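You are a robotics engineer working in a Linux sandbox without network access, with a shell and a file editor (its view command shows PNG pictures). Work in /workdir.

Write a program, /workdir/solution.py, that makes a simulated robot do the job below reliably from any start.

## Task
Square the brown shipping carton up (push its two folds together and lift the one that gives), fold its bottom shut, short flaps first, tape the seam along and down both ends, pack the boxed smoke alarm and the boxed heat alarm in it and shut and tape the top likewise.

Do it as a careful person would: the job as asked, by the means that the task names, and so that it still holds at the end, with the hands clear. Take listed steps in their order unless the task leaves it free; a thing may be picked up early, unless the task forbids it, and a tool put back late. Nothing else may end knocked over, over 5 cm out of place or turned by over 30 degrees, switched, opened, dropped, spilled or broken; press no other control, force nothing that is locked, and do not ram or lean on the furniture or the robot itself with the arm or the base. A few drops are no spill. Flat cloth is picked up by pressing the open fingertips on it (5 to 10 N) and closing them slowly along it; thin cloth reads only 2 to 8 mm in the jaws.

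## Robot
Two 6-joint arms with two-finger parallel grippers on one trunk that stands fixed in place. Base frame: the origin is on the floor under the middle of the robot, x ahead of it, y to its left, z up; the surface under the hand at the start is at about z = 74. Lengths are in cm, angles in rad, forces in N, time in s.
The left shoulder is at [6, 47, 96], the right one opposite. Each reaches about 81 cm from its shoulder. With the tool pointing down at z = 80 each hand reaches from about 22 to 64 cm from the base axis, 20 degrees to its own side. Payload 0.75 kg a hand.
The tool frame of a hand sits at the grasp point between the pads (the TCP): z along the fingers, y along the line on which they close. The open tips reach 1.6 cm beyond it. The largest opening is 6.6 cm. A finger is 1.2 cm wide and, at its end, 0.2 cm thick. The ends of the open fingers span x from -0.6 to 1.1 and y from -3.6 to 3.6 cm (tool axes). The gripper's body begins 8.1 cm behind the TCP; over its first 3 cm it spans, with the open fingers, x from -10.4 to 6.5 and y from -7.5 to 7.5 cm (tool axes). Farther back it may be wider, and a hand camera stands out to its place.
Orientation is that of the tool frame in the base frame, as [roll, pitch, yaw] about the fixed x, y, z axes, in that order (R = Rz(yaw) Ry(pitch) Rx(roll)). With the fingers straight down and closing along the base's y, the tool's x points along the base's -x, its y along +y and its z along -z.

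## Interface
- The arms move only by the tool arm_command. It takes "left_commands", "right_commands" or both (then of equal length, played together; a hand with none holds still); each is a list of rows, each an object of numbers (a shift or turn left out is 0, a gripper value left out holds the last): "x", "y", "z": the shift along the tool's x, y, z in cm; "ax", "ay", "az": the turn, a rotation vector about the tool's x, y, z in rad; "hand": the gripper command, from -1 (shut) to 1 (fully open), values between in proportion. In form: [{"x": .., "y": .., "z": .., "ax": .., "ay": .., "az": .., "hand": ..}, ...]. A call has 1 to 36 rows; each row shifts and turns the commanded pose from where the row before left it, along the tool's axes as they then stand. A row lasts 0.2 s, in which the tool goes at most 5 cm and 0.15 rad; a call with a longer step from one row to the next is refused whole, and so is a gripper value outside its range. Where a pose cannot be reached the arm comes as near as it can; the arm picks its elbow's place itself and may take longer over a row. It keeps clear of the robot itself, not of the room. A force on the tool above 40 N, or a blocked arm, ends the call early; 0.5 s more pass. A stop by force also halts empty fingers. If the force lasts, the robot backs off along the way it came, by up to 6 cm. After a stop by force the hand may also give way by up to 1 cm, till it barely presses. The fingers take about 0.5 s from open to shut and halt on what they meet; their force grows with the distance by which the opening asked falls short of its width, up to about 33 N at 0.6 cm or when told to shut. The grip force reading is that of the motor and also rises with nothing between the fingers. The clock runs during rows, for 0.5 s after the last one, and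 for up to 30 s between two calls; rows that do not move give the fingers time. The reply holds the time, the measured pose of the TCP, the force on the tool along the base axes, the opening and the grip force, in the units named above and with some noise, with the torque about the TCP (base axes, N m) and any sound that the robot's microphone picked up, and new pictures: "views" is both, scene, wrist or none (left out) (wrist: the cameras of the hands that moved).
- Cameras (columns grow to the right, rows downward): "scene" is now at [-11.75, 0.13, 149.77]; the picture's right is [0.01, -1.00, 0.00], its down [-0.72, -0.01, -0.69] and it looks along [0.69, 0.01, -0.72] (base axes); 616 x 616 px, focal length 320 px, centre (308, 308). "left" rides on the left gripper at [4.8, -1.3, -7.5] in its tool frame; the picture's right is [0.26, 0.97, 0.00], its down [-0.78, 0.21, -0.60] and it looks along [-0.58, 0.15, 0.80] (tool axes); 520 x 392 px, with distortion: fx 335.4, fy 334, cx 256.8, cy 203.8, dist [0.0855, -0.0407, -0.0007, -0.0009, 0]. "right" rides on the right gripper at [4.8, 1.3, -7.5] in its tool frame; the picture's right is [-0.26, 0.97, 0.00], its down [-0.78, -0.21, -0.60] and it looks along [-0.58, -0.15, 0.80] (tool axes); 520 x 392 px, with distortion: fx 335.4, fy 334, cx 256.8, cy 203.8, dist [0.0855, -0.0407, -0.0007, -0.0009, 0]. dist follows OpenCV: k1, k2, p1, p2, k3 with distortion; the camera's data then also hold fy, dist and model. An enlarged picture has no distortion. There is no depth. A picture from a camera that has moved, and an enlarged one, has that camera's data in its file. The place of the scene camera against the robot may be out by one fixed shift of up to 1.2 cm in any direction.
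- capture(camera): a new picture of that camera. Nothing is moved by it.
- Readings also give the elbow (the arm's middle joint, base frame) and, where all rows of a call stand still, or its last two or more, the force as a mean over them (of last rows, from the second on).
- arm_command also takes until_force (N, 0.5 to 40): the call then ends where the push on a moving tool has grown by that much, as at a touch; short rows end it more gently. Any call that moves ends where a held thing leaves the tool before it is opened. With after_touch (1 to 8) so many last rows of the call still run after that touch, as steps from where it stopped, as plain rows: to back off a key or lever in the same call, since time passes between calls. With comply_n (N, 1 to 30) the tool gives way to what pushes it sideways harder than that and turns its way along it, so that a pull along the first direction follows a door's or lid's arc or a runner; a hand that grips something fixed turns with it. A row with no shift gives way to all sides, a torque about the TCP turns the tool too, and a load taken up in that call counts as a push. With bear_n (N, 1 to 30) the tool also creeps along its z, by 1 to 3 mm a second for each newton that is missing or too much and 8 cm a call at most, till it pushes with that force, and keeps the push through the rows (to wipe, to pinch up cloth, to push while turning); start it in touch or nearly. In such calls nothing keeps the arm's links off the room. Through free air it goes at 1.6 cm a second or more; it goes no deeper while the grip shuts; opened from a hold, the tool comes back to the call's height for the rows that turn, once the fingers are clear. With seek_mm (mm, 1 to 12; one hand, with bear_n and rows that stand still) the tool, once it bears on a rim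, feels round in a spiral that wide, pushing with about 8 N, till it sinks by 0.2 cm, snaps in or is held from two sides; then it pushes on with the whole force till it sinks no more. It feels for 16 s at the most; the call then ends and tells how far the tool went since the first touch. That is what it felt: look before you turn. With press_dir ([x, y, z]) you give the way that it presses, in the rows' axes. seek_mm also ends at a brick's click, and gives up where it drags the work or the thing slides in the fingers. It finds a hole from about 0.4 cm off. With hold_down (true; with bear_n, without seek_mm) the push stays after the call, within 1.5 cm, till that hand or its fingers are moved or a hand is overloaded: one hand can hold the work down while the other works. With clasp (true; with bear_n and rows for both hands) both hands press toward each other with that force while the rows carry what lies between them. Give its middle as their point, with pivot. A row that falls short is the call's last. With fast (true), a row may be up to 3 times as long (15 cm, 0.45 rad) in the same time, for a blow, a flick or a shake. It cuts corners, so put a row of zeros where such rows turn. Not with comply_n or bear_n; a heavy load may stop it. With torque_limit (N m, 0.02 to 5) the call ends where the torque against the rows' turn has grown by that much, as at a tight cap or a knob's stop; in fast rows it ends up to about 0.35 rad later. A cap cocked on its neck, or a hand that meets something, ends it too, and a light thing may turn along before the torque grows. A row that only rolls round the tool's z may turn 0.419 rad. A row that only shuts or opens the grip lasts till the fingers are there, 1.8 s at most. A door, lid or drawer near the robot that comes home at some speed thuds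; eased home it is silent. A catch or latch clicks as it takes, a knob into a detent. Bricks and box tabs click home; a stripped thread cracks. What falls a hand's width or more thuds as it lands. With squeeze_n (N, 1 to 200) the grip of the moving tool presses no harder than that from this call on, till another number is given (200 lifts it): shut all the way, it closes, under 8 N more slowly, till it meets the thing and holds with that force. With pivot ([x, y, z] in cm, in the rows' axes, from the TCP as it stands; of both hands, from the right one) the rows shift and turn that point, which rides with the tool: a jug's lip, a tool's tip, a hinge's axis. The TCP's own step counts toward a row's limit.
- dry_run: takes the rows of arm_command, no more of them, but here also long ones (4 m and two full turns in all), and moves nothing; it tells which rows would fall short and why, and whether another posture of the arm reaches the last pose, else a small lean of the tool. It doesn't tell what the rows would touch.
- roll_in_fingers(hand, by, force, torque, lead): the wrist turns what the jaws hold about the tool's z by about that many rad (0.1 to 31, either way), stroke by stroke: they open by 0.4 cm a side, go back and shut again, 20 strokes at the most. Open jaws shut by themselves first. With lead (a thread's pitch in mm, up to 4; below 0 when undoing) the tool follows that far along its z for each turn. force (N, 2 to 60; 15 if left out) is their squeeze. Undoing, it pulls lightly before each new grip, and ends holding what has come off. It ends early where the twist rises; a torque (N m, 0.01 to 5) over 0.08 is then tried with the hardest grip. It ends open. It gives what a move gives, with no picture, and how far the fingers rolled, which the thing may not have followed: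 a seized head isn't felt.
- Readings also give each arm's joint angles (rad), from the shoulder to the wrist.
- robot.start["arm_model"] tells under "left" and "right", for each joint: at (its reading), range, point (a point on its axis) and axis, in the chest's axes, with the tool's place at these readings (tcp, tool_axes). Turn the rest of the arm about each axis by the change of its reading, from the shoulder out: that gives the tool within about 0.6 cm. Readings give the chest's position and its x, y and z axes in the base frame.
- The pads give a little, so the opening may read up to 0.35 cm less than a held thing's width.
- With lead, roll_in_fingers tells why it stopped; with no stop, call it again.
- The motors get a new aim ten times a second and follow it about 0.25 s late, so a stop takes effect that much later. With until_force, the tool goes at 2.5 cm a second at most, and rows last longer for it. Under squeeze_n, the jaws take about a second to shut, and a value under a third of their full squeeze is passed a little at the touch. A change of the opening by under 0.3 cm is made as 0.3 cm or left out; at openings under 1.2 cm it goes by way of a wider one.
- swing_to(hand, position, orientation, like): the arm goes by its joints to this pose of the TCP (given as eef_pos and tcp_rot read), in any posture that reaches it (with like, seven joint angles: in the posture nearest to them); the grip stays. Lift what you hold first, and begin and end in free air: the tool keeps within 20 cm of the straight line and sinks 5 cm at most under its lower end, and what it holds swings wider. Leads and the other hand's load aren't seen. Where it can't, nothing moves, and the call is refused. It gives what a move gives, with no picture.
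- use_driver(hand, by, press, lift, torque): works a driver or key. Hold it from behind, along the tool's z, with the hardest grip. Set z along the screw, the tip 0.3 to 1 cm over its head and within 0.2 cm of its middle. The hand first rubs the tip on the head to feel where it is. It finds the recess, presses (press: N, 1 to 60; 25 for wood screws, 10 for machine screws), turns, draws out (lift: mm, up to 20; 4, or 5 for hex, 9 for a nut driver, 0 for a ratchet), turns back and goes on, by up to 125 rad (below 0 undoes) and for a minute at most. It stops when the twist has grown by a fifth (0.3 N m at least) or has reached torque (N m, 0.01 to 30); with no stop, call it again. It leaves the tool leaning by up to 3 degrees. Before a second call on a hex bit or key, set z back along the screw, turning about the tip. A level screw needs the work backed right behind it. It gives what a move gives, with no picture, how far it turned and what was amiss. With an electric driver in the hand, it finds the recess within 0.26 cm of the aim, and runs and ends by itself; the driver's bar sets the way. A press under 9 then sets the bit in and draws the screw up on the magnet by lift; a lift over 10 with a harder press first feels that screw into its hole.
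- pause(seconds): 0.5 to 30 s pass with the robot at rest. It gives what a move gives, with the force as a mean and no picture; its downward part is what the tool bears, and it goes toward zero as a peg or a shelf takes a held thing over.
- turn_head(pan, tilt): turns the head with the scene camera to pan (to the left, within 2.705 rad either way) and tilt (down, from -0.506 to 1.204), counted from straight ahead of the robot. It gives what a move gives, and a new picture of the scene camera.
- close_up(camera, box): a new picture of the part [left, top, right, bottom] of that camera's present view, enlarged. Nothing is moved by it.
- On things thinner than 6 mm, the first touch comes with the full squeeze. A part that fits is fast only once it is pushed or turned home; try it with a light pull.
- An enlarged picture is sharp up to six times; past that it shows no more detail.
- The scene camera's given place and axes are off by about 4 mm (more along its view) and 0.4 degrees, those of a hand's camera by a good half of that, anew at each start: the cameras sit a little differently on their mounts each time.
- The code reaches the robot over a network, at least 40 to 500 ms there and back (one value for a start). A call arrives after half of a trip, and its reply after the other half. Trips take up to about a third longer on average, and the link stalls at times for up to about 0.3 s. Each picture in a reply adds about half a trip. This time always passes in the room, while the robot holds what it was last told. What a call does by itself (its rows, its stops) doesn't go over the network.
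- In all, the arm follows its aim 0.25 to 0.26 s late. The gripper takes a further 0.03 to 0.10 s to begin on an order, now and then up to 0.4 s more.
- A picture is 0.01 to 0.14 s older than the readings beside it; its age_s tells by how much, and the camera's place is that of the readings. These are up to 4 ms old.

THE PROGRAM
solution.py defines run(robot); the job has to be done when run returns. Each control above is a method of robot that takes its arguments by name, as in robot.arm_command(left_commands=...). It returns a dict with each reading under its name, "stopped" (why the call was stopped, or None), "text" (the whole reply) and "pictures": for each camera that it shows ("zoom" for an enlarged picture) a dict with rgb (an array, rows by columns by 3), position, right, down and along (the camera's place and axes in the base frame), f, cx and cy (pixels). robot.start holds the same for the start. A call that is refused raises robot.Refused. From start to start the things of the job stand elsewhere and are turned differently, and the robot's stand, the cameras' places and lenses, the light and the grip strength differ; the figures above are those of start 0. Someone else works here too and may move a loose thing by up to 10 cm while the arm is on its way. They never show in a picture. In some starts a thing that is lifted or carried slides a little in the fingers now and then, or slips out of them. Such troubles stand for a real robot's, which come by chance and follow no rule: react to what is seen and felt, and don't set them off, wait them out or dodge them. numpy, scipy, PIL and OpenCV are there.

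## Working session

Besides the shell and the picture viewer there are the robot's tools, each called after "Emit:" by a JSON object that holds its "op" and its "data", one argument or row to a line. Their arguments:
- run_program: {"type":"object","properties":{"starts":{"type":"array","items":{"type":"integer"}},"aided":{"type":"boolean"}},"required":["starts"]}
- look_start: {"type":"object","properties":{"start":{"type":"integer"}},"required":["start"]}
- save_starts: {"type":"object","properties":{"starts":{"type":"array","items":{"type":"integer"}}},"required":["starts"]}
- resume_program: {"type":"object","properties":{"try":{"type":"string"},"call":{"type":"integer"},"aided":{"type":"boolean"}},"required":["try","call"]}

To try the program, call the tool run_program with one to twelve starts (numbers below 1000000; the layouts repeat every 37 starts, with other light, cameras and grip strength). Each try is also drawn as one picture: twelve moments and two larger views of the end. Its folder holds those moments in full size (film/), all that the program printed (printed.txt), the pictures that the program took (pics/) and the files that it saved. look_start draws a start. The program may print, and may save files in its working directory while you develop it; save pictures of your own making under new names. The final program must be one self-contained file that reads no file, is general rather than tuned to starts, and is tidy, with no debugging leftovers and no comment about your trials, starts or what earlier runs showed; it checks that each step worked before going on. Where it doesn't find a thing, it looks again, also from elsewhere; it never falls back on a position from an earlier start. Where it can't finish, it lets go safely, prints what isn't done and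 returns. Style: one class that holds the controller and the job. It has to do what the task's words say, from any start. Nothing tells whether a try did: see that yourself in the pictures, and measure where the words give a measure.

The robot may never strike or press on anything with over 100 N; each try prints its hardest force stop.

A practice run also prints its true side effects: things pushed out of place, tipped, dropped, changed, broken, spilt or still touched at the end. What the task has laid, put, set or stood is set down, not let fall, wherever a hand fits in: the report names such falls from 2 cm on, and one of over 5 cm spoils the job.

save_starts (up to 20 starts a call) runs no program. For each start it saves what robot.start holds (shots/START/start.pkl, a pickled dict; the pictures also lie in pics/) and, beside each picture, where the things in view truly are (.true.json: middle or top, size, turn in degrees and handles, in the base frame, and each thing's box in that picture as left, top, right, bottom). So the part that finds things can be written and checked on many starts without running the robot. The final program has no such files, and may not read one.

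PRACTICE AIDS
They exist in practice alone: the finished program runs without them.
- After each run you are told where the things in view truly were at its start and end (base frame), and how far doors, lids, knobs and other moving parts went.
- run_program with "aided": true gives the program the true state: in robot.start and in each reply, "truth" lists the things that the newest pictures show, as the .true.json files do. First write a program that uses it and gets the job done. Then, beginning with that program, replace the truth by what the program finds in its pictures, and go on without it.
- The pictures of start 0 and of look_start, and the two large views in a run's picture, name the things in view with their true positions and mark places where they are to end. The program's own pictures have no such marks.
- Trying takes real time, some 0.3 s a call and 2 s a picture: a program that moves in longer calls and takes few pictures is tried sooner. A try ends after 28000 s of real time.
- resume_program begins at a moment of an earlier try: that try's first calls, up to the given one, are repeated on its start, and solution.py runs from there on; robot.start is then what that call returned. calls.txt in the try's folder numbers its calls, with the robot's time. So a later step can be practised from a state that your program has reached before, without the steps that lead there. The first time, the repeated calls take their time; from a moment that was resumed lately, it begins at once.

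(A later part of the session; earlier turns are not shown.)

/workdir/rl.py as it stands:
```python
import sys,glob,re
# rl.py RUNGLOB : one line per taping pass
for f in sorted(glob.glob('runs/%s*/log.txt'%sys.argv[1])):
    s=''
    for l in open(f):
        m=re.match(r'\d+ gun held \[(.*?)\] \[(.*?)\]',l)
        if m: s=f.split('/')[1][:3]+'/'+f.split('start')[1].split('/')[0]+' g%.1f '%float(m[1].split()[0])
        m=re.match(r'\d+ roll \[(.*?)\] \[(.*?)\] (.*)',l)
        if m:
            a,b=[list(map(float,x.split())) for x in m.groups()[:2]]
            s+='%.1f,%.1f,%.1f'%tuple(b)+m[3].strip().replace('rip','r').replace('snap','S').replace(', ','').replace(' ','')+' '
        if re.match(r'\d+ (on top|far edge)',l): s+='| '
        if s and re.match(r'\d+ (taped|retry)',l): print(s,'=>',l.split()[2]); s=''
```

Emit:
{"op": "run_program", "data": {
  "starts": [1,6,9,10,11,13,14,16],
  "aided": true
}}

```text
start 1: the program ran to its end; ended at 1224 s after 523 calls; force stops 0; side effects: none; picture: runs/102_start1/film.png
truly, at the start (base frame, cm): brown shipping carton middle [47.3, -5.0, 74.2], turned -95.0 degrees; boxed smoke alarm middle [50.3, 18.6, 79.2], turned -113.0 degrees; brown shipping carton inside top [41.6, -4.5, 82.8], turned -95.0 degrees; boxed heat alarm middle [39.4, 30.4, 79.2], turned -177.0 degrees; brown shipping carton front bottom flap middle [36.7, -4.1, 74.2], turned to 0.0 degrees (shut 90.0, open 0.0); brown shipping carton left bottom flap middle [37.4, -0.6, 74.9], turned to 0.0 degrees (shut 90.0, open 0.0); brown shipping carton back bottom flap middle [35.2, -21.0, 75.2], turned to 0.0 degrees (shut 90.0, open 0.0); brown shipping carton left wall middle [47.6, -1.5, 74.9], turned to 2.0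 degrees (shut 90.0, open 0.0); brown shipping carton back wall middle [45.8, -21.9, 75.2], turned to 178.0 degrees (shut 90.0, open 0.0); brown shipping carton left top flap middle [57.8, -2.4, 74.9], turned to 0.0 degrees (shut 90.0, open 0.0); brown shipping carton front top flap middle [57.9, -6.0, 74.2], turned to 0.0 degrees (shut 90.0, open 0.0); brown shipping carton back top flap middle [56.4, -22.9, 75.2], turned to 0.0 degrees (shut 90.0, open 0.0); red tape gun middle [47.4, -43.8, 76.9], turned 5.0 degrees
truly, at the end (base frame, cm): brown shipping carton middle [44.0, -8.7, 80.5], turned -44.0 degrees; boxed smoke alarm middle [33.9, -10.5, 79.9], turned 137.0 degrees; boxed heat alarm middle [42.6, -18.6, 79.9], turned -44.0 degrees; brown shipping carton back top flap middle [34.8, -18.0, 86.8], turned to 90.1 degrees (shut 90.0, open 0.0); brown shipping carton right top flap middle [43.5, -20.4, 86.4], turned to 90.0 degrees (shut 90.0, open 0.0); brown shipping carton back wall middle [31.8, -21.1, 80.5], turned to 90.0 degrees (shut 90.0, open 0.0); brown shipping carton right wall middle [46.6, -23.4, 80.5], turned to 90.0 degrees (shut 90.0, open 0.0); brown shipping carton front top flap middle [41.0, -11.8, 86.8], turned to 90.2 degrees (shut 90.0, open 0.0); brown shipping carton left top flap middle [32.3, -9.4, 86.4], turned to 90.0 degrees (shut 90.0, open 0.0); red tape gun middle [47.6, -42.9, 76.9], turned 13.0 degrees
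truly, parts that move: brown shipping carton front bottom flap turns from 90 (shut) to 0 (open) degrees: 0 at the start, -2.7 to 90.3 on the way, 90 at the end; brown shipping carton left bottom flap turns from 90 (shut) to 0 (open) degrees: 0 at the start, 0 to 101.6 on the way, 89.7 at the end; brown shipping carton back bottom flap turns from 90 (shut) to 0 (open) degrees: 0 at the start, -3.2 to 90.3 on the way, 90 at the end; brown shipping carton left wall turns from 90 (shut) to 0 (open) degrees: 2 at the start, 2 to 135 on the way, 90 at the end; brown shipping carton back wall turns from 90 (shut) to 0 (open) degrees: 178 at the start, 45 to 178 on the way, 90 at the end; brown shipping carton left top flap turns from 90 (shut) to 0 (open) degrees: 0 at the start, 0 to 97.9 on the way, 90 at the end; brown shipping carton front top flap turns from 90 (shut) to 0 (open) degrees: 0 at the start, -7.6 to 90.3 on the way, 90.2 at the end; brown shipping carton back top flap turns from 90 (shut) to 0 (open) degrees: 0 at the start, -6.5 to 90.3 on the way, 90.1 at the end
302 retry pack_box the heat alarm has been moved  | (37.8 -5.2 80.5|-1) [37.9  7.  80.5] [29.1 -5.1 80.5] wall 90 B - - - 90 T 0 -0 - -3
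391 retry tape a thing slipped out of the fingers  | (37.2 -14.6 80.5|46) wall 90 B 90 - 90 90 T 90 90 90 90
440 retry tape the roller left its track  | (37.1 -14.4 80.5|46) wall 90 B 90 - 90 90 T 90 90 90 90 gun x -1.1 tilt 90
523 end  | (37.9 -14.9 80.5|45) wall - B - - - 90 T 90 90 90 90

start 6: the program ran to its end; ended at 1055 s after 461 calls; force stops 0; side effects: none; picture: runs/102_start6/film.png
truly, at the start (base frame, cm): brown shipping carton middle [36.6, -9.8, 74.2], turned -82.0 degrees; boxed smoke alarm middle [34.6, 13.0, 79.2], turned -4.0 degrees; brown shipping carton inside top [30.9, -10.6, 82.8], turned -82.0 degrees; boxed heat alarm middle [49.8, 16.8, 79.2], turned -153.0 degrees; brown shipping carton back wall middle [39.0, -26.7, 75.2], turned to 178.0 degrees (shut 90.0, open 0.0); brown shipping carton back bottom flap middle [28.4, -28.2, 75.2], turned to 0.0 degrees (shut 90.0, open 0.0); brown shipping carton left wall middle [36.1, -6.4, 74.9], turned to 2.0 degrees (shut 90.0, open 0.0); brown shipping carton back top flap middle [49.5, -25.1, 75.2], turned to 0.0 degrees (shut 90.0, open 0.0); brown shipping carton front bottom flap middle [26.0, -11.3, 74.2], turned to 0.0 degrees (shut 90.0, open 0.0); brown shipping carton left bottom flap middle [25.9, -7.8, 74.9], turned to 0.0 degrees (shut 90.0, open 0.0); brown shipping carton front top flap middle [47.1, -8.3, 74.2], turned to 0.0 degrees (shut 90.0, open 0.0); brown shipping carton left top flap middle [46.2, -4.9, 74.9], turned to 0.0 degrees (shut 90.0, open 0.0); carton leaflet middle [65.9, -23.1, 87.3], turned -88.0 degrees; red tape gun middle [42.4, -53.8, 76.9], turned 5.0 degrees
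truly, at the end (base frame, cm): brown shipping carton middle [42.7, -7.7, 80.5], turned -39.0 degrees; boxed smoke alarm middle [41.4, -17.8, 79.9], turned -38.0 degrees; brown shipping carton inside top [37.3, -14.5, 74.8], turned -39.0 degrees; boxed heat alarm middle [32.6, -10.8, 79.9], turned -39.0 degrees; brown shipping carton back top flap middle [34.5, -17.9, 86.8], turned to 89.8 degrees (shut 90.0, open 0.0); brown shipping carton right top flap middle [43.4, -19.5, 86.4], turned to 89.7 degrees (shut 90.0, open 0.0); brown shipping carton back wall middle [31.8, -21.3, 80.5], turned to 90.2 degrees (shut 90.0, open 0.0); brown shipping carton front top flap middle [40.0, -11.1, 86.8], turned to 90.0 degrees (shut 90.0, open 0.0); brown shipping carton left top flap middle [31.2, -9.5, 86.4], turned to 89.7 degrees (shut 90.0, open 0.0); brown shipping carton right wall middle [46.7, -22.2, 80.5], turned to 89.8 degrees (shut 90.0, open 0.0); red tape gun middle [42.7, -53.9, 76.9], turned 4.0 degrees
truly, parts that move: brown shipping carton back wall turns from 90 (shut) to 0 (open) degrees: 178 at the start, 45 to 178 on the way, 90.2 at the end; brown shipping carton back bottom flap turns from 90 (shut) to 0 (open) degrees: 0 at the start, -3.2 to 90.1 on the way, 90 at the end; brown shipping carton left wall turns from 90 (shut) to 0 (open) degrees: 2 at the start, 2 to 135 on the way, 89.8 at the end; brown shipping carton back top flap turns from 90 (shut) to 0 (open) degrees: 0 at the start, -9 to 90.3 on the way, 89.8 at the end; brown shipping carton front bottom flap turns from 90 (shut) to 0 (open) degrees: 0 at the start, -2 to 90.1 on the way, 89.9 at the end; brown shipping carton left bottom flap turns from 90 (shut) to 0 (open) degrees: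 0 at the start, 0 to 92.8 on the way, 89.7 at the end; brown shipping carton front top flap turns from 90 (shut) to 0 (open) degrees: 0 at the start, -8 to 90 on the way, 90 at the end; brown shipping carton left top flap turns from 90 (shut) to 0 (open) degrees: 0 at the start, 0 to 97.8 on the way, 89.7 at the end
107 retry square_up the carton did not open  |  [37.5  1.8 76. ] [ 36.3 -18.6  77.4] wall 10 B 0 0 0 0 T 0 - -0 0
461 end  | (37.2 -14.5 80.5|51) wall - B - - - 90 T 90 90 90 90

start 9: the program ran to its end; ended at 887 s after 439 calls; force stops 0; side effects: none; picture: runs/102_start9/film.png
truly, at the start (base frame, cm): brown shipping carton middle [46.1, -9.7, 74.2], turned -98.0 degrees; boxed smoke alarm middle [32.3, 16.8, 79.2], turned -132.0 degrees; brown shipping carton inside top [40.4, -8.9, 82.8], turned -98.0 degrees; boxed heat alarm middle [53.5, 13.1, 79.2], turned -31.0 degrees; brown shipping carton left bottom flap middle [36.4, -4.8, 74.9], turned to 0.0 degrees (shut 90.0, open 0.0); brown shipping carton front bottom flap middle [35.5, -8.2, 74.2], turned to 0.0 degrees (shut 90.0, open 0.0); brown shipping carton left wall middle [46.6, -6.2, 74.9], turned to 2.0 degrees (shut 90.0, open 0.0); brown shipping carton back bottom flap middle [33.2, -25.0, 75.2], turned to 0.0 degrees (shut 90.0, open 0.0); brown shipping carton back wall middle [43.7, -26.5, 75.2], turned to 178.0 degrees (shut 90.0, open 0.0); brown shipping carton left top flap middle [56.7, -7.7, 74.9], turned to 0.0 degrees (shut 90.0, open 0.0); brown shipping carton front top flap middle [56.6, -11.2, 74.2], turned to 0.0 degrees (shut 90.0, open 0.0); brown shipping carton back top flap middle [54.2, -28.0, 75.2], turned to 0.0 degrees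 (shut 90.0, open 0.0)
truly, at the end (base frame, cm): brown shipping carton middle [42.9, -7.9, 80.5], turned -42.0 degrees; boxed smoke alarm middle [41.3, -17.9, 80.0], turned 138.0 degrees; boxed heat alarm middle [33.0, -10.6, 80.0], turned -42.0 degrees; brown shipping carton back top flap middle [34.3, -17.6, 86.9], turned to 90.0 degrees (shut 90.0, open 0.0); brown shipping carton right top flap middle [43.0, -19.6, 86.5], turned to 89.7 degrees (shut 90.0, open 0.0); brown shipping carton back wall middle [31.4, -20.9, 80.7], turned to 90.4 degrees (shut 90.0, open 0.0); brown shipping carton front top flap middle [40.1, -11.1, 86.9], turned to 90.0 degrees (shut 90.0, open 0.0); brown shipping carton right wall middle [46.2, -22.5, 80.6], turned to 89.6 degrees (shut 90.0, open 0.0); brown shipping carton left top flap middle [31.3, -9.1, 86.5], turned to 89.7 degrees (shut 90.0, open 0.0); red tape gun middle [48.3, -48.9, 76.9], turned 5.0 degrees
truly, parts that move: brown shipping carton left bottom flap turns from 90 (shut) to 0 (open) degrees: 0 at the start, 0 to 100.4 on the way, 89.7 at the end; brown shipping carton front bottom flap turns from 90 (shut) to 0 (open) degrees: 0 at the start, -0.7 to 90.2 on the way, 89.4 at the end; brown shipping carton left wall turns from 90 (shut) to 0 (open) degrees: 2 at the start, 2 to 132.8 on the way, 89.6 at the end; brown shipping carton back bottom flap turns from 90 (shut) to 0 (open) degrees: 0 at the start, -4.5 to 90.3 on the way, 89.4 at the end; brown shipping carton back wall turns from 90 (shut) to 0 (open) degrees: 178 at the start, 47.2 to 178 on the way, 90.4 at the end; brown shipping carton left top flap turns from 90 (shut) to 0 (open) degrees: 0 at the start, 0 to 97.9 on the way, 89.7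 at the end; brown shipping carton front top flap turns from 90 (shut) to 0 (open) degrees: 0 at the start, -9.2 to 90.3 on the way, 90 at the end; brown shipping carton back top flap turns from 90 (shut) to 0 (open) degrees: 0 at the start, -4.3 to 90.3 on the way, 90 at the end
439 end  | (37.1 -14.4 80.6|48) wall - B - - - 89 T 90 90 90 90

start 10: the program ran to its end; ended at 926 s after 492 calls; force stops 0; side effects: none; picture: runs/102_start10/film.png
truly, at the start (base frame, cm): boxed smoke alarm middle [45.8, 6.5, 79.2], turned -18.0 degrees; brown shipping carton inside top [35.1, -12.5, 82.8], turned -91.0 degrees; boxed heat alarm middle [57.1, 18.6, 79.2], turned 166.0 degrees; brown shipping carton back wall middle [40.5, -29.6, 75.2], turned to 178.0 degrees (shut 90.0, open 0.0); brown shipping carton left wall middle [40.9, -9.1, 74.9], turned to 2.0 degrees (shut 90.0, open 0.0); brown shipping carton back bottom flap middle [29.8, -29.4, 75.2], turned to 0.0 degrees (shut 90.0, open 0.0); brown shipping carton front bottom flap middle [30.2, -12.4, 74.2], turned to 0.0 degrees (shut 90.0, open 0.0); brown shipping carton left bottom flap middle [30.6, -8.9, 74.9], turned to 0.0 degrees (shut 90.0, open 0.0); brown shipping carton back top flap middle [51.1, -29.8, 75.2], turned to 0.0 degrees (shut 90.0, open 0.0); brown shipping carton front top flap middle [51.4, -12.8, 74.2], turned to 0.0 degrees (shut 90.0, open 0.0); brown shipping carton left top flap middle [51.1, -9.3, 74.9], turned to 0.0 degrees (shut 90.0, open 0.0); red tape gun middle [47.4, -53.8, 76.9], turned 5.0 degrees; carton leaflet middle [78.2, -20.3, 87.3], turned -93.0 degrees
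truly, at the end (base frame, cm): brown shipping carton middle [44.6, -8.3, 80.5], turned -42.0 degrees; brown shipping carton back top flap middle [35.9, -18.1, 86.8], turned to 90.2 degrees (shut 90.0, open 0.0); brown shipping carton right top flap middle [44.7, -20.1, 86.4], turned to 90.0 degrees (shut 90.0, open 0.0); brown shipping carton back wall middle [33.0, -21.3, 80.5], turned to 90.2 degrees (shut 90.0, open 0.0); brown shipping carton front top flap middle [41.7, -11.5, 86.8], turned to 90.3 degrees (shut 90.0, open 0.0); brown shipping carton right wall middle [47.9, -22.9, 80.5], turned to 89.8 degrees (shut 90.0, open 0.0); brown shipping carton left top flap middle [32.9, -9.6, 86.4], turned to 90.0 degrees (shut 90.0, open 0.0); red tape gun middle [47.9, -53.2, 76.9], turned 4.0 degrees
truly, parts that move: brown shipping carton back wall turns from 90 (shut) to 0 (open) degrees: 178 at the start, 45 to 178 on the way, 90.2 at the end; brown shipping carton left wall turns from 90 (shut) to 0 (open) degrees: 2 at the start, 2 to 135 on the way, 89.8 at the end; brown shipping carton back bottom flap turns from 90 (shut) to 0 (open) degrees: 0 at the start, -3.7 to 90.3 on the way, 90 at the end; brown shipping carton front bottom flap turns from 90 (shut) to 0 (open) degrees: 0 at the start, -4 to 90.3 on the way, 90 at the end; brown shipping carton left bottom flap turns from 90 (shut) to 0 (open) degrees: 0 at the start, 0 to 102.5 on the way, 89.7 at the end; brown shipping carton back top flap turns from 90 (shut) to 0 (open) degrees: 0 at the start, -7.5 to 90.3 on the way, 90.2 at the end; brown shipping carton front top flap turns from 90 (shut) to 0 (open) degrees: 0 at the start, -9 to 90.3 on the way, 90.3 at the end; brown shipping carton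 left top flap turns from 90 (shut) to 0 (open) degrees: 0 at the start, 0 to 97.9 on the way, 90 at the end
410 retry tape the roller left its track  | (38.1 -14.2 80.5|49) [28.9 -6.2 80.5] [ 32.4 -20.8  80.5] wall 90 B - - - 90 T 90 90 90 90 gun x 0.4 tilt 89
492 end  | (38.8 -14.8 80.5|49) wall - B - - - 90 T 90 90 90 90

start 11: the program ran to its end; ended at 1099 s after 612 calls; force stops 0; side effects: sh smoke is still touched; sh heat is still touched; picture: runs/102_start11/film.png
truly, at the start (base frame, cm): boxed smoke alarm middle [34.7, 11.5, 79.2], turned 169.0 degrees; brown shipping carton inside top [30.7, -11.9, 82.8], turned -80.0 degrees; boxed heat alarm middle [53.6, 9.1, 79.2], turned 33.0 degrees; brown shipping carton back wall middle [39.2, -27.7, 75.2], turned to 178.0 degrees (shut 90.0, open 0.0); brown shipping carton back bottom flap middle [28.7, -29.5, 75.2], turned to 0.0 degrees (shut 90.0, open 0.0); brown shipping carton back top flap middle [49.7, -25.9, 75.2], turned to 0.0 degrees (shut 90.0, open 0.0); brown shipping carton front bottom flap middle [25.9, -12.7, 74.2], turned to 0.0 degrees (shut 90.0, open 0.0); brown shipping carton left wall middle [35.7, -7.5, 74.9], turned to 2.0 degrees (shut 90.0, open 0.0); brown shipping carton left bottom flap middle [25.6, -9.2, 74.9], turned to 0.0 degrees (shut 90.0, open 0.0); brown shipping carton front top flap middle [46.8, -9.1, 74.2], turned to 0.0 degrees (shut 90.0, open 0.0); brown shipping carton left top flap middle [45.8, -5.7, 74.9], turned to 0.0 degrees (shut 90.0, open 0.0); red tape gun middle [47.4, -53.8, 76.9], turned 5.0 degrees
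truly, at the end (base frame, cm): brown shipping carton middle [35.7, -9.5, 74.2], turned -79.0 degrees; boxed smoke alarm middle [-2.3, -0.8, 88.5], turned -89.0 degrees; brown shipping carton inside top [30.1, -10.6, 82.8], turned -79.0 degrees; boxed heat alarm middle [9.2, -0.8, 88.5], turned -89.0 degrees; brown shipping carton back bottom flap middle [28.6, -28.2, 75.2], turned to 0.0 degrees (shut 90.0, open 0.0); brown shipping carton back wall middle [39.0, -26.1, 75.2], turned to 178.0 degrees (shut 90.0, open 0.0); red tape gun middle [47.4, -53.8, 76.9], turned 5.0 degrees
truly, parts that move: brown shipping carton back wall turns from 90 (shut) to 0 (open) degrees: 178 at the start, 178 to 178 on the way, 178 at the end; brown shipping carton back bottom flap turns from 90 (shut) to 0 (open) degrees: 0 at the start, 0 to 0 on the way, 0 at the end; brown shipping carton back top flap turns from 90 (shut) to 0 (open) degrees: 0 at the start, 0 to 0 on the way, 0 at the end; brown shipping carton front bottom flap turns from 90 (shut) to 0 (open) degrees: 0 at the start, 0 to 0 on the way, 0 at the end; brown shipping carton left wall turns from 90 (shut) to 0 (open) degrees: 2 at the start, 2 to 2 on the way, 2 at the end; brown shipping carton left bottom flap turns from 90 (shut) to 0 (open) degrees: 0 at the start, 0 to 0 on the way, 0 at the end; brown shipping carton front top flap turns from 90 (shut) to 0 (open) degrees: 0 at the start, 0 to 0 on the way, 0 at the end; brown shipping carton left top flap turns from 90 (shut) to 0 (open) degrees: 0 at the start, 0 to 0 on the way, 0 at the end
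55 retry park_boxes a thing slipped out of the fingers  |  [35.7 -7.5 74.9] [ 39.2 -27.7  75.2] wall 2 B 0 - 0 0 T 0 - 0 0
150 retry square_up the flat carton could not be laid out  |  wall - B - - - 0 T - - - 0
216 retry square_up the flat carton could not be laid out  |  wall - B - - - 0 T - - - 0
282 retry square_up the flat carton could not be laid out  |  wall - B - - - 0 T - - - 0
348 retry square_up the flat carton could not be laid out  |  wall - B - - - 0 T - - - 0
414 retry square_up the flat carton could not be laid out  |  wall - B - - - 0 T - - - -
480 retry square_up the flat carton could not be laid out  |  wall - B - - - 0 T - - - -
546 retry square_up the flat carton could not be laid out  |  wall - B - - - 0 T - - - -
FAILED Trouble('the flat carton could not be laid out') ['<lambda>:1377', 'persist:646', 'square_up:995', 'lay_out:896']
612 failed  |  wall - B - - - 0 T - - - -

start 13: the program ran to its end; ended at 903 s after 470 calls; force stops 0; side effects: none; picture: runs/102_start13/film.png
truly, at the start (base frame, cm): boxed smoke alarm middle [39.9, 18.9, 79.2], turned -73.0 degrees; brown shipping carton inside top [35.4, -8.9, 82.8], turned -70.0 degrees; boxed heat alarm middle [56.1, 23.4, 79.2], turned 140.0 degrees; brown shipping carton left bottom flap middle [29.9, -7.1, 74.9], turned to 0.0 degrees (shut 90.0, open 0.0); brown shipping carton front bottom flap middle [30.8, -10.6, 74.2], turned to 0.0 degrees (shut 90.0, open 0.0); brown shipping carton left wall middle [39.6, -3.7, 74.9], turned to 2.0 degrees (shut 90.0, open 0.0); brown shipping carton back bottom flap middle [36.5, -26.6, 75.2], turned to 0.0 degrees (shut 90.0, open 0.0); brown shipping carton back wall middle [46.5, -23.0, 75.2], turned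 to 178.0 degrees (shut 90.0, open 0.0); brown shipping carton left top flap middle [49.2, -0.3, 74.9], turned to 0.0 degrees (shut 90.0, open 0.0); brown shipping carton front top flap middle [50.8, -3.4, 74.2], turned to 0.0 degrees (shut 90.0, open 0.0); brown shipping carton back top flap middle [56.5, -19.4, 75.2], turned to 0.0 degrees (shut 90.0, open 0.0); red tape gun middle [42.4, -43.8, 76.9], turned 5.0 degrees
truly, at the end (base frame, cm): brown shipping carton middle [44.1, -8.0, 80.5], turned -44.0 degrees; brown shipping carton back top flap middle [35.3, -17.6, 86.8], turned to 90.1 degrees (shut 90.0, open 0.0); brown shipping carton right top flap middle [43.8, -19.9, 86.4], turned to 89.9 degrees (shut 90.0, open 0.0); brown shipping carton back wall middle [32.3, -20.7, 80.5], turned to 91.0 degrees (shut 90.0, open 0.0); red tape gun middle [43.0, -43.0, 76.9], turned 13.0 degrees; brown shipping carton right wall middle [47.0, -22.8, 80.5], turned to 89.0 degrees (shut 90.0, open 0.0); brown shipping carton front top flap middle [41.1, -11.1, 86.8], turned to 90.2 degrees (shut 90.0, open 0.0); brown shipping carton left top flap middle [32.6, -8.9, 86.4], turned to 89.9 degrees (shut 90.0, open 0.0)
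truly, parts that move: brown shipping carton left bottom flap turns from 90 (shut) to 0 (open) degrees: 0 at the start, 0 to 100 on the way, 89.7 at the end; brown shipping carton front bottom flap turns from 90 (shut) to 0 (open) degrees: 0 at the start, -1.6 to 90.3 on the way, 90 at the end; brown shipping carton left wall turns from 90 (shut) to 0 (open) degrees: 2 at the start, 2 to 133.8 on the way, 89 at the end; brown shipping carton back bottom flap turns from 90 (shut) to 0 (open) degrees: 0 at the start, -3.2 to 90.3 on the way, 90 at the end; brown shipping carton back wall turns from 90 (shut) to 0 (open) degrees: 178 at the start, 46.2 to 178 on the way, 91 at the end; brown shipping carton left top flap turns from 90 (shut) to 0 (open) degrees: 0 at the start, 0 to 97.7 on the way, 89.9 at the end; brown shipping carton front top flap turns from 90 (shut) to 0 (open) degrees: 0 at the start, -5.7 to 90.3 on the way, 90.2 at the end; brown shipping carton back top flap turns from 90 (shut) to 0 (open) degrees: 0 at the start, -6.6 to 90.3 on the way, 90.1 at the end
108 retry square_up the carton did not open  |  [39.4  8.3 74.9] [ 40.3 -12.2  75.2] wall 2 B 0 - 0 0 T 0 - 0 0
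470 end  | (38.2 -14.3 80.5|46) wall - B - - - 90 T 90 90 90 90

start 14: the program ran to its end; ended at 1069 s after 461 calls; force stops 0; side effects: none; picture: runs/102_start14/film.png
truly, at the start (base frame, cm): boxed smoke alarm middle [47.3, -0.1, 79.2], turned 152.0 degrees; brown shipping carton inside top [41.7, -20.9, 82.8], turned -114.0 degrees; boxed heat alarm middle [54.2, 11.0, 79.2], turned 1.0 degrees; brown shipping carton back bottom flap middle [30.3, -34.4, 75.2], turned to 0.0 degrees (shut 90.0, open 0.0); brown shipping carton front bottom flap middle [37.2, -18.9, 74.2], turned to 0.0 degrees (shut 90.0, open 0.0); brown shipping carton back wall middle [39.9, -38.8, 75.2], turned to 178.0 degrees (shut 90.0, open 0.0); brown shipping carton left bottom flap middle [39.0, -15.9, 74.9], turned to 0.0 degrees (shut 90.0, open 0.0); brown shipping carton left wall middle [48.4, -20.1, 74.9], turned to 2.0 degrees (shut 90.0, open 0.0); brown shipping carton back top flap middle [49.6, -43.1, 75.2], turned to 0.0 degrees (shut 90.0, open 0.0)
truly, at the end (base frame, cm): brown shipping carton middle [43.6, -7.7, 80.5], turned -41.0 degrees; brown shipping carton back top flap middle [35.1, -17.6, 86.8], turned to 89.9 degrees (shut 90.0, open 0.0); brown shipping carton right top flap middle [43.9, -19.4, 86.4], turned to 89.7 degrees (shut 90.0, open 0.0); brown shipping carton back wall middle [32.3, -20.9, 80.5], turned to 90.2 degrees (shut 90.0, open 0.0); brown shipping carton front top flap middle [40.8, -11.0, 86.8], turned to 89.8 degrees (shut 90.0, open 0.0); brown shipping carton left top flap middle [32.0, -9.2, 86.4], turned to 89.7 degrees (shut 90.0, open 0.0); brown shipping carton right wall middle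 [47.2, -22.3, 80.5], turned to 89.8 degrees (shut 90.0, open 0.0)
truly, parts that move: brown shipping carton back bottom flap turns from 90 (shut) to 0 (open) degrees: 0 at the start, -3.8 to 90.2 on the way, 90 at the end; brown shipping carton front bottom flap turns from 90 (shut) to 0 (open) degrees: 0 at the start, -4.3 to 90.3 on the way, 90 at the end; brown shipping carton back wall turns from 90 (shut) to 0 (open) degrees: 178 at the start, 48 to 178 on the way, 90.2 at the end; brown shipping carton left bottom flap turns from 90 (shut) to 0 (open) degrees: 0 at the start, 0 to 99.3 on the way, 89.7 at the end; brown shipping carton left wall turns from 90 (shut) to 0 (open) degrees: 2 at the start, 2 to 132 on the way, 89.8 at the end; brown shipping carton back top flap turns from 90 (shut) to 0 (open) degrees: 0 at the start, -8.2 to 90.1 on the way, 89.9 at the end; brown shipping carton front top flap turns from 90 (shut) to 0 (open) degrees: 0 at the start, -8.1 to 89.8 on the way, 89.8 at the end; brown shipping carton left top flap turns from 90 (shut) to 0 (open) degrees: 0 at the start, 0 to 97.7 on the way, 89.7 at the end
122 retry square_up the carton did not open  |  [37.7  2.3 76. ] [ 37.5 -18.1  77.5] wall 10 B 0 -0 0 0 T 0 - 0 0
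461 end  | (38.0 -14.3 80.5|49) wall - B - - - - T 90 90 90 90

start 16: the program ran to its end; ended at 910 s after 421 calls; force stops 0; side effects: none; picture: runs/102_start16/film.png
truly, at the start (base frame, cm): boxed smoke alarm middle [31.4, 2.4, 79.2], turned -2.0 degrees; brown shipping carton inside top [25.5, -22.0, 82.8], turned -83.0 degrees; boxed heat alarm middle [49.2, 7.4, 79.2], turned -175.0 degrees; brown shipping carton left wall middle [30.7, -17.7, 74.9], turned to 2.0 degrees (shut 90.0, open 0.0); brown shipping carton left top flap middle [40.8, -16.4, 74.9], turned to 0.0 degrees (shut 90.0, open 0.0); brown shipping carton front top flap middle [41.7, -19.8, 74.2], turned to 0.0 degrees (shut 90.0, open 0.0); brown shipping carton back wall middle [33.3, -38.1, 75.2], turned to 178.0 degrees (shut 90.0, open 0.0); brown shipping carton back top flap middle [43.9, -36.7, 75.2], turned to 0.0 degrees (shut 90.0, open 0.0); brown shipping carton left bottom flap middle [20.5, -19.1, 74.9], turned to 0.0 degrees (shut 90.0, open 0.0); brown shipping carton back bottom flap middle [22.8, -39.4, 75.2], turned to 0.0 degrees (shut 90.0, open 0.0); carton leaflet middle [70.1, -18.9, 87.3], turned -90.0 degrees
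truly, at the end (base frame, cm): brown shipping carton middle [43.4, -7.4, 80.5], turned -41.0 degrees; brown shipping carton back top flap middle [34.9, -17.3, 86.8], turned to 90.2 degrees (shut 90.0, open 0.0); brown shipping carton right top flap middle [43.7, -19.1, 86.4], turned to 90.0 degrees (shut 90.0, open 0.0); brown shipping carton back wall middle [32.1, -20.5, 80.5], turned to 90.2 degrees (shut 90.0, open 0.0); brown shipping carton front top flap middle [40.6, -10.7, 86.8], turned to 90.2 degrees (shut 90.0, open 0.0); brown shipping carton right wall middle [46.9, -22.0, 80.5], turned to 89.8 degrees (shut 90.0, open 0.0); brown shipping carton left top flap middle [31.8, -8.8, 86.4], turned to 90.0 degrees (shut 90.0, open 0.0); red tape gun middle [37.8, -64.0, 76.9], turned 2.0 degrees
truly, parts that move: brown shipping carton left wall turns from 90 (shut) to 0 (open) degrees: 2 at the start, 2 to 135 on the way, 89.8 at the end; brown shipping carton left top flap turns from 90 (shut) to 0 (open) degrees: 0 at the start, 0 to 97.9 on the way, 90 at the end; brown shipping carton front top flap turns from 90 (shut) to 0 (open) degrees: 0 at the start, -9.9 to 90.3 on the way, 90.2 at the end; brown shipping carton back wall turns from 90 (shut) to 0 (open) degrees: 178 at the start, 45 to 178 on the way, 90.2 at the end; brown shipping carton back top flap turns from 90 (shut) to 0 (open) degrees: 0 at the start, -7.5 to 90.3 on the way, 90.2 at the end; brown shipping carton left bottom flap turns from 90 (shut) to 0 (open) degrees: 0 at the start, 0 to 103.4 on the way, 89.7 at the end; brown shipping carton back bottom flap turns from 90 (shut) to 0 (open) degrees: 0 at the start, -5.5 to 90.3 on the way, 90 at the end; brown shipping carton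 front bottom flap turns from 90 (shut) to 0 (open) degrees: 0 at the start, -3 to 90.3 on the way, 90 at the end
421 end  | (37.8 -13.9 80.5|49) wall - B - - - 90 T 90 90 90 90
```

```bash
cd /workdir; grep -v "tip " runs/102_start11/log.txt | sed -n 2,34p | cut -c1-170; python3 rl.py 102
```

```text
25 calibrated 20 [ 0.01 -0.08 -0.64  0.01 -0.14 -0.44] [-0.99  0.1   0.14  1.49 -0.9   0.  ] [-1.27 -0.23 -0.34  2.3   2.16  0.  ] 0.06  
27 seen tape gun (46.4 -54.0 74.0|4) 0.93  ERR -0.98 -0.16 -0.7
== 27 t=38 1 setting the boxes aside
29 seen smoke alarm (34.6 11.4 74.0|168) 0.69  ERR -0.14 -0.07 -0.8
31 seen heat alarm (53.3 8.8 74.0|32) 0.57  ERR -0.29 -0.28 -1.2
34 still (34.6 11.4 74.0|168) (34.6 11.4 74.0|168) 61.03 61.24 0.65  
45 seen smoke alarm (-2.2 -0.2 83.3|90) 0.90  ERR -0.14 0.49 -1.2
47 seen heat alarm (53.4 8.8 74.0|32) 0.58  ERR -0.22 -0.27 -1.3
51 still (53.4 8.8 74.0|32) (53.5 8.9 74.0|32) 36.28 36.61 0.37  
  TEXT 54 stopped in row 6 (left hand): the held thing left the tool; the commanded pose is now the measured one
55 retry park_boxes a thing slipped out of the fingers  |  [35.7 -7.5 74.9] [ 39.2 -27.7  75.2] wall 2 B 0 - 0 0 T 0 - 0 0
60 seen smoke alarm (-2.2 -0.2 83.3|90) 0.90  ERR -0.14 0.49 -1.2
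62 seen heat alarm (54.5 9.0 74.0|23) 0.59  ERR -0.21 -0.34 -1.5
67 still (54.5 9.0 74.0|23) (54.5 9.0 74.0|23) 51.84 52.06 0.53  
81 seen smoke alarm (-2.2 -0.2 83.3|90) 0.88  ERR -0.15 0.50 -1.2
83 seen heat alarm (9.2 -0.3 83.3|90) 0.84  ERR -0.06 0.36 -1.0
== 83 t=120 2 squaring the carton up
85 seen tape gun (46.4 -54.0 74.0|4) 0.93  ERR -0.98 -0.18 -0.5
87 seen lying carton (37.7 -19.5 74.0|9) 0.93 -2.77  ERR -0.10 -0.21 -0.9 |  wall - B - - - 0 T - - - 0
90 still (37.7 -19.5 74.0|9) (37.9 -19.5 74.0|8) 767.49 768.52 0.73  
96 seen lying carton (37.7 -19.5 74.0|9) 0.93 -1.21  ERR -0.10 -0.20 -0.9 |  wall - B - - - 0 T - - - 0
99 still (37.7 -19.5 74.0|9) (37.9 -19.4 74.0|8) 764.43 765.69 0.73  
105 seen lying carton (37.7 -19.5 74.0|9) 0.93 -1.72  ERR -0.11 -0.23 -0.8 |  wall - B - - - 0 T - - - 0
108 still (37.7 -19.5 74.0|9) (37.9 -19.5 74.0|8) 768.81 770.16 0.73  
115 seen lying carton (37.3 -17.9 74.0|11) 0.92 -10.18  ERR -0.02 -0.07 -0.2 |  wall - B - - - 0 T - - - 0
118 still (37.3 -17.9 74.0|11) (37.5 -17.9 74.0|10) 751.20 752.91 0.72  
124 seen lying carton (37.3 -17.9 74.0|11) 0.92 -8.89  ERR -0.03 -0.08 -0.2 |  wall - B - - - 0 T - - - 0
127 still (37.3 -17.9 74.0|11) (37.5 -17.9 74.0|10) 752.75 754.55 0.72  
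133 seen lying carton (37.3 -18.0 74.0|11) 0.92 -11.15  ERR -0.02 -0.10 -0.2 |  wall - B - - - 0 T - - - 0
136 still (37.3 -18.0 74.0|11) (37.5 -17.9 74.0|10) 752.18 753.84 0.72  
142 seen lying carton (37.3 -17.9 74.0|11) 0.92 -11.37  ERR 0.02 -0.06 -0.4 |  wall - B - - - 0 T - - - 0
145 still (37.3 -17.9 74.0|11) (37.5 -17.9 74.0|10) 753.23 754.09 0.72  
150 retry square_up the flat carton could not be laid out  |  wall - B - - - 0 T - - - 0
102/1 g-4.2 0.7,1.3,0.1r 0.2,0.0,-0.0r 0.2,0.0,-0.1r 0.2,0.0,-0.1 0.6,0.4,0.4r 0.8,1.0,0.5 1.1,3.8,0.8 0.3,0.5,0.3r 0.0,0.1,-0.0r | 0.1,0.3,0.1rrrr -0.1,0.7,-0.2 -0.3,1.2,-1.9 | 0.2,0.0,-0.1r 0.3,0.0,0.1r 0.3,-0.1,0.1 0.3,-0.1,0.1 0.3,0.0,0.1S 0.3,0.1,0.0  => 1.00
102/1 g-4.2 0.5,0.9,0.1r -0.1,0.1,-0.1r -0.0,0.0,-0.1r -0.0,0.2,-0.2 0.1,0.2,-0.3 0.7,1.3,0.8r 0.8,5.0,0.9 0.5,0.6,0.4r 0.1,0.3,-0.1rr | -0.3,-0.5,-0.3rrrrr -0.4,-0.3,-0.6r -0.3,-0.8,-0.2 -0.3,-0.8,-0.2 -1.0,0.9,-2.6  => tape
102/1 g-4.2 0.5,1.0,0.1r -0.0,0.0,-0.1r -0.2,0.0,-0.2r -0.1,0.0,-0.1 0.6,1.0,0.8r 0.8,4.7,1.2 0.3,0.4,0.3r -0.0,-0.1,-0.1rr | -0.1,-0.6,-0.1rrrrr -0.2,-0.1,-0.3r -0.3,-0.6,-0.3 -0.3,-0.6,-0.3 -0.7,0.4,-2.0 | -0.1,-0.7,-0.1r 0.0,-0.2,-0.0r -0.1,-0.2,-0.2 -0.1,-0.1,-0.3 -0.0,-0.1,-0.3S -0.3,-0.4,-0.3  => 1.00
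102/10 g-4.7 0.6,0.8,0.4r 0.2,0.2,0.0r 0.3,0.0,-0.0r 0.5,0.1,0.4 0.8,1.1,0.9r 1.3,4.4,1.0 0.2,0.1,0.1r 0.1,-0.4,0.0r | 0.6,0.1,0.5rrrr 0.4,1.7,-0.7r 0.4,1.2,-1.3 | 0.8,0.4,0.5r 0.8,0.0,1.1r 0.9,-0.1,0.9 0.9,-0.1,0.8 1.0,-0.0,0.8S 0.6,-0.1,0.7  => 1.00
102/10 g-4.5 0.3,0.4,0.1r -0.1,-0.0,-0.3r -0.1,-0.0,-0.4r -0.1,-0.0,-0.3 -0.0,-0.0,-0.3 0.5,1.1,0.7r 0.8,4.5,0.8 0.2,0.0,0.2r 0.0,-0.4,0.0rr | 0.6,-0.4,0.4rrrrr 0.5,0.1,0.2r 0.4,0.9,-0.9 | 0.7,-3.2,1.4S  => tape
102/10 g-4.7 0.4,0.6,-0.0r 0.0,0.0,-0.3r -0.1,0.0,-0.2r -0.1,0.0,-0.3 0.5,0.9,0.7r 0.8,3.3,1.0 0.3,0.3,0.1r 0.1,-0.4,0.0rr | 0.6,-0.0,0.5rrrrr 0.7,1.2,-0.2r 0.5,1.0,-1.3 | 1.0,0.4,0.5r 1.1,0.1,0.9r 1.2,-0.1,0.7 1.2,-0.1,0.7 1.1,0.0,0.7S 0.7,-0.1,0.6  => 1.00
102/13 g-4.3 0.5,1.3,0.6r 0.1,0.2,0.1r 0.0,-0.0,0.1r 0.4,0.5,0.7r 0.8,2.6,1.3 0.1,0.2,0.1r -0.1,-0.0,-0.0r | 0.1,0.7,0.1rrrrr -0.1,1.6,-1.2 0.1,1.2,-1.1 | 0.5,-0.2,0.9r 0.7,-0.1,0.9r 0.8,-0.1,1.0 0.7,-0.1,0.8 0.7,-0.1,0.8S 0.3,-0.1,0.8  => 1.00
102/13 g-4.6 0.5,0.9,0.1r 0.0,-0.0,-0.3r 0.1,-0.0,-0.3r 0.1,0.0,-0.2 0.6,0.8,0.6r 1.1,4.2,0.9 0.3,0.1,0.1r 0.1,-0.3,-0.0rr | 0.5,0.1,0.1rrrrr 0.3,1.3,-0.7 0.1,0.8,-1.4 | 0.7,-0.0,0.2r 0.9,0.0,0.5r 0.9,-0.1,0.4 0.8,-0.1,0.3 0.8,-0.1,0.4S 0.6,-0.1,0.1  => 1.00
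102/14 g-4.8 0.4,0.8,0.2r 0.2,0.1,-0.2r 0.2,0.1,0.3r 0.6,0.8,0.6r 0.7,1.1,0.6 1.0,4.5,0.5 0.1,-0.1,-0.2 -0.0,-0.2,-0.1rr | 0.3,-0.3,0.4rrrr 0.3,0.1,0.2r 0.0,0.9,-1.4 | 0.5,0.0,0.2r 0.5,-0.2,0.6r 0.6,-0.2,0.5 0.5,-0.2,0.4 0.5,-0.1,0.4S 0.3,-0.1,0.3  => 1.00
102/14 g-4.8 0.4,0.4,0.1r 0.1,0.0,-0.1r 0.1,-0.0,-0.1 0.5,0.9,0.8r 0.9,3.8,1.1 0.1,0.1,-0.2r -0.1,-0.2,-0.0r | 0.6,-0.1,0.5rrrrr 0.5,0.9,-0.1r 0.3,1.0,-1.5 | 0.8,0.1,0.2r 0.8,-0.1,0.5r 0.8,-0.2,0.4 0.7,-0.2,0.3 0.7,-0.1,0.3S 0.6,-0.1,0.4  => 1.00
102/16 g-4.9 0.2,0.2,0.1r -0.0,0.1,-0.0r -0.0,0.0,-0.0r 0.6,0.9,0.6r 0.9,2.9,0.8 -0.1,0.1,-0.4r -0.1,-0.3,-0.1rr | 0.5,-1.0,1.0rrrrr 0.4,-0.2,0.5r 0.1,0.8,-1.3 | 0.5,0.1,0.3r 0.7,-0.0,0.7r 0.8,-0.2,0.7 0.7,-0.2,0.5S 0.5,-0.5,0.3  => 1.00
102/16 g-5.0 0.1,-0.5,-0.0r -0.3,0.0,-0.3r -0.1,0.0,-0.3r 0.0,0.2,0.1r 0.8,3.2,1.1 -0.3,0.2,-0.4r -0.1,-0.1,-0.0r | 0.2,-0.8,0.7rrrrr 0.2,-0.4,0.3r 0.0,0.9,-1.1 | 0.3,-0.0,-0.0r 0.5,-0.1,0.4r 0.2,-0.2,0.2 0.1,-0.1,0.1S 0.3,-0.3,0.0  => 1.00
102/6 g-4.4 0.4,0.7,0.3r 0.2,0.2,0.1r 0.2,0.1,0.1r 0.4,0.3,0.4r 0.6,1.0,0.7 1.1,4.1,0.8 0.2,0.0,0.1r -0.0,-0.3,-0.1rr | 0.3,-0.2,0.4rrrrr 0.3,-0.0,0.2r 0.3,-0.1,-0.0 0.2,0.7,-0.7 0.2,0.7,-1.1 | 0.3,-0.3,0.4r 0.3,-0.4,0.7r 0.4,-0.1,0.6 0.5,-0.1,0.4 0.4,0.1,0.4S 0.2,-0.3,0.3  => 1.00
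102/6 g-4.5 0.6,0.5,0.2r 0.3,0.0,0.0r 0.3,0.1,0.1 0.9,1.1,0.9r 1.2,4.4,1.1 0.0,0.1,-0.1r 0.1,-0.1,-0.1rr | 0.5,-0.2,0.3rrrrr 0.5,0.1,0.0r 0.4,-0.1,-0.0 0.3,0.7,-0.6 0.1,0.6,-1.5 | 0.6,-0.3,0.2r 0.6,-0.2,0.4r 0.5,-0.1,0.3 0.5,0.0,0.1 0.5,0.1,0.1S 0.5,-0.2,0.2  => 1.00
102/9 g-5.0 0.1,0.6,-0.1r -0.0,0.1,0.1r 0.2,0.3,0.4r 0.3,0.9,0.4 0.3,1.1,0.3 1.0,4.6,0.6 0.1,-0.0,-0.2r -0.2,-0.0,-0.1rr | 0.2,-0.5,0.5rrrrr 0.2,-0.2,0.3r -0.0,0.8,-1.4 | 0.6,-0.4,0.5r 0.7,-0.2,0.8r 0.6,-0.2,0.5 0.5,-0.2,0.4S 0.1,-0.4,0.2  => 1.00
102/9 g-5.1 0.1,0.1,-0.2r -0.1,0.1,-0.4r -0.1,0.0,-0.4r 0.3,0.5,0.3r 0.4,0.9,0.3 0.9,4.6,0.7 -0.1,0.3,-0.3r -0.0,0.1,-0.1rr | 0.6,-0.9,0.4rrrrr 0.4,-0.4,0.2r 0.1,0.4,-1.6 | 0.7,-0.6,0.3r 0.8,-0.1,0.5r 0.9,-0.2,0.4 0.8,-0.2,0.2S 0.5,-0.6,0.1  => 1.00
```

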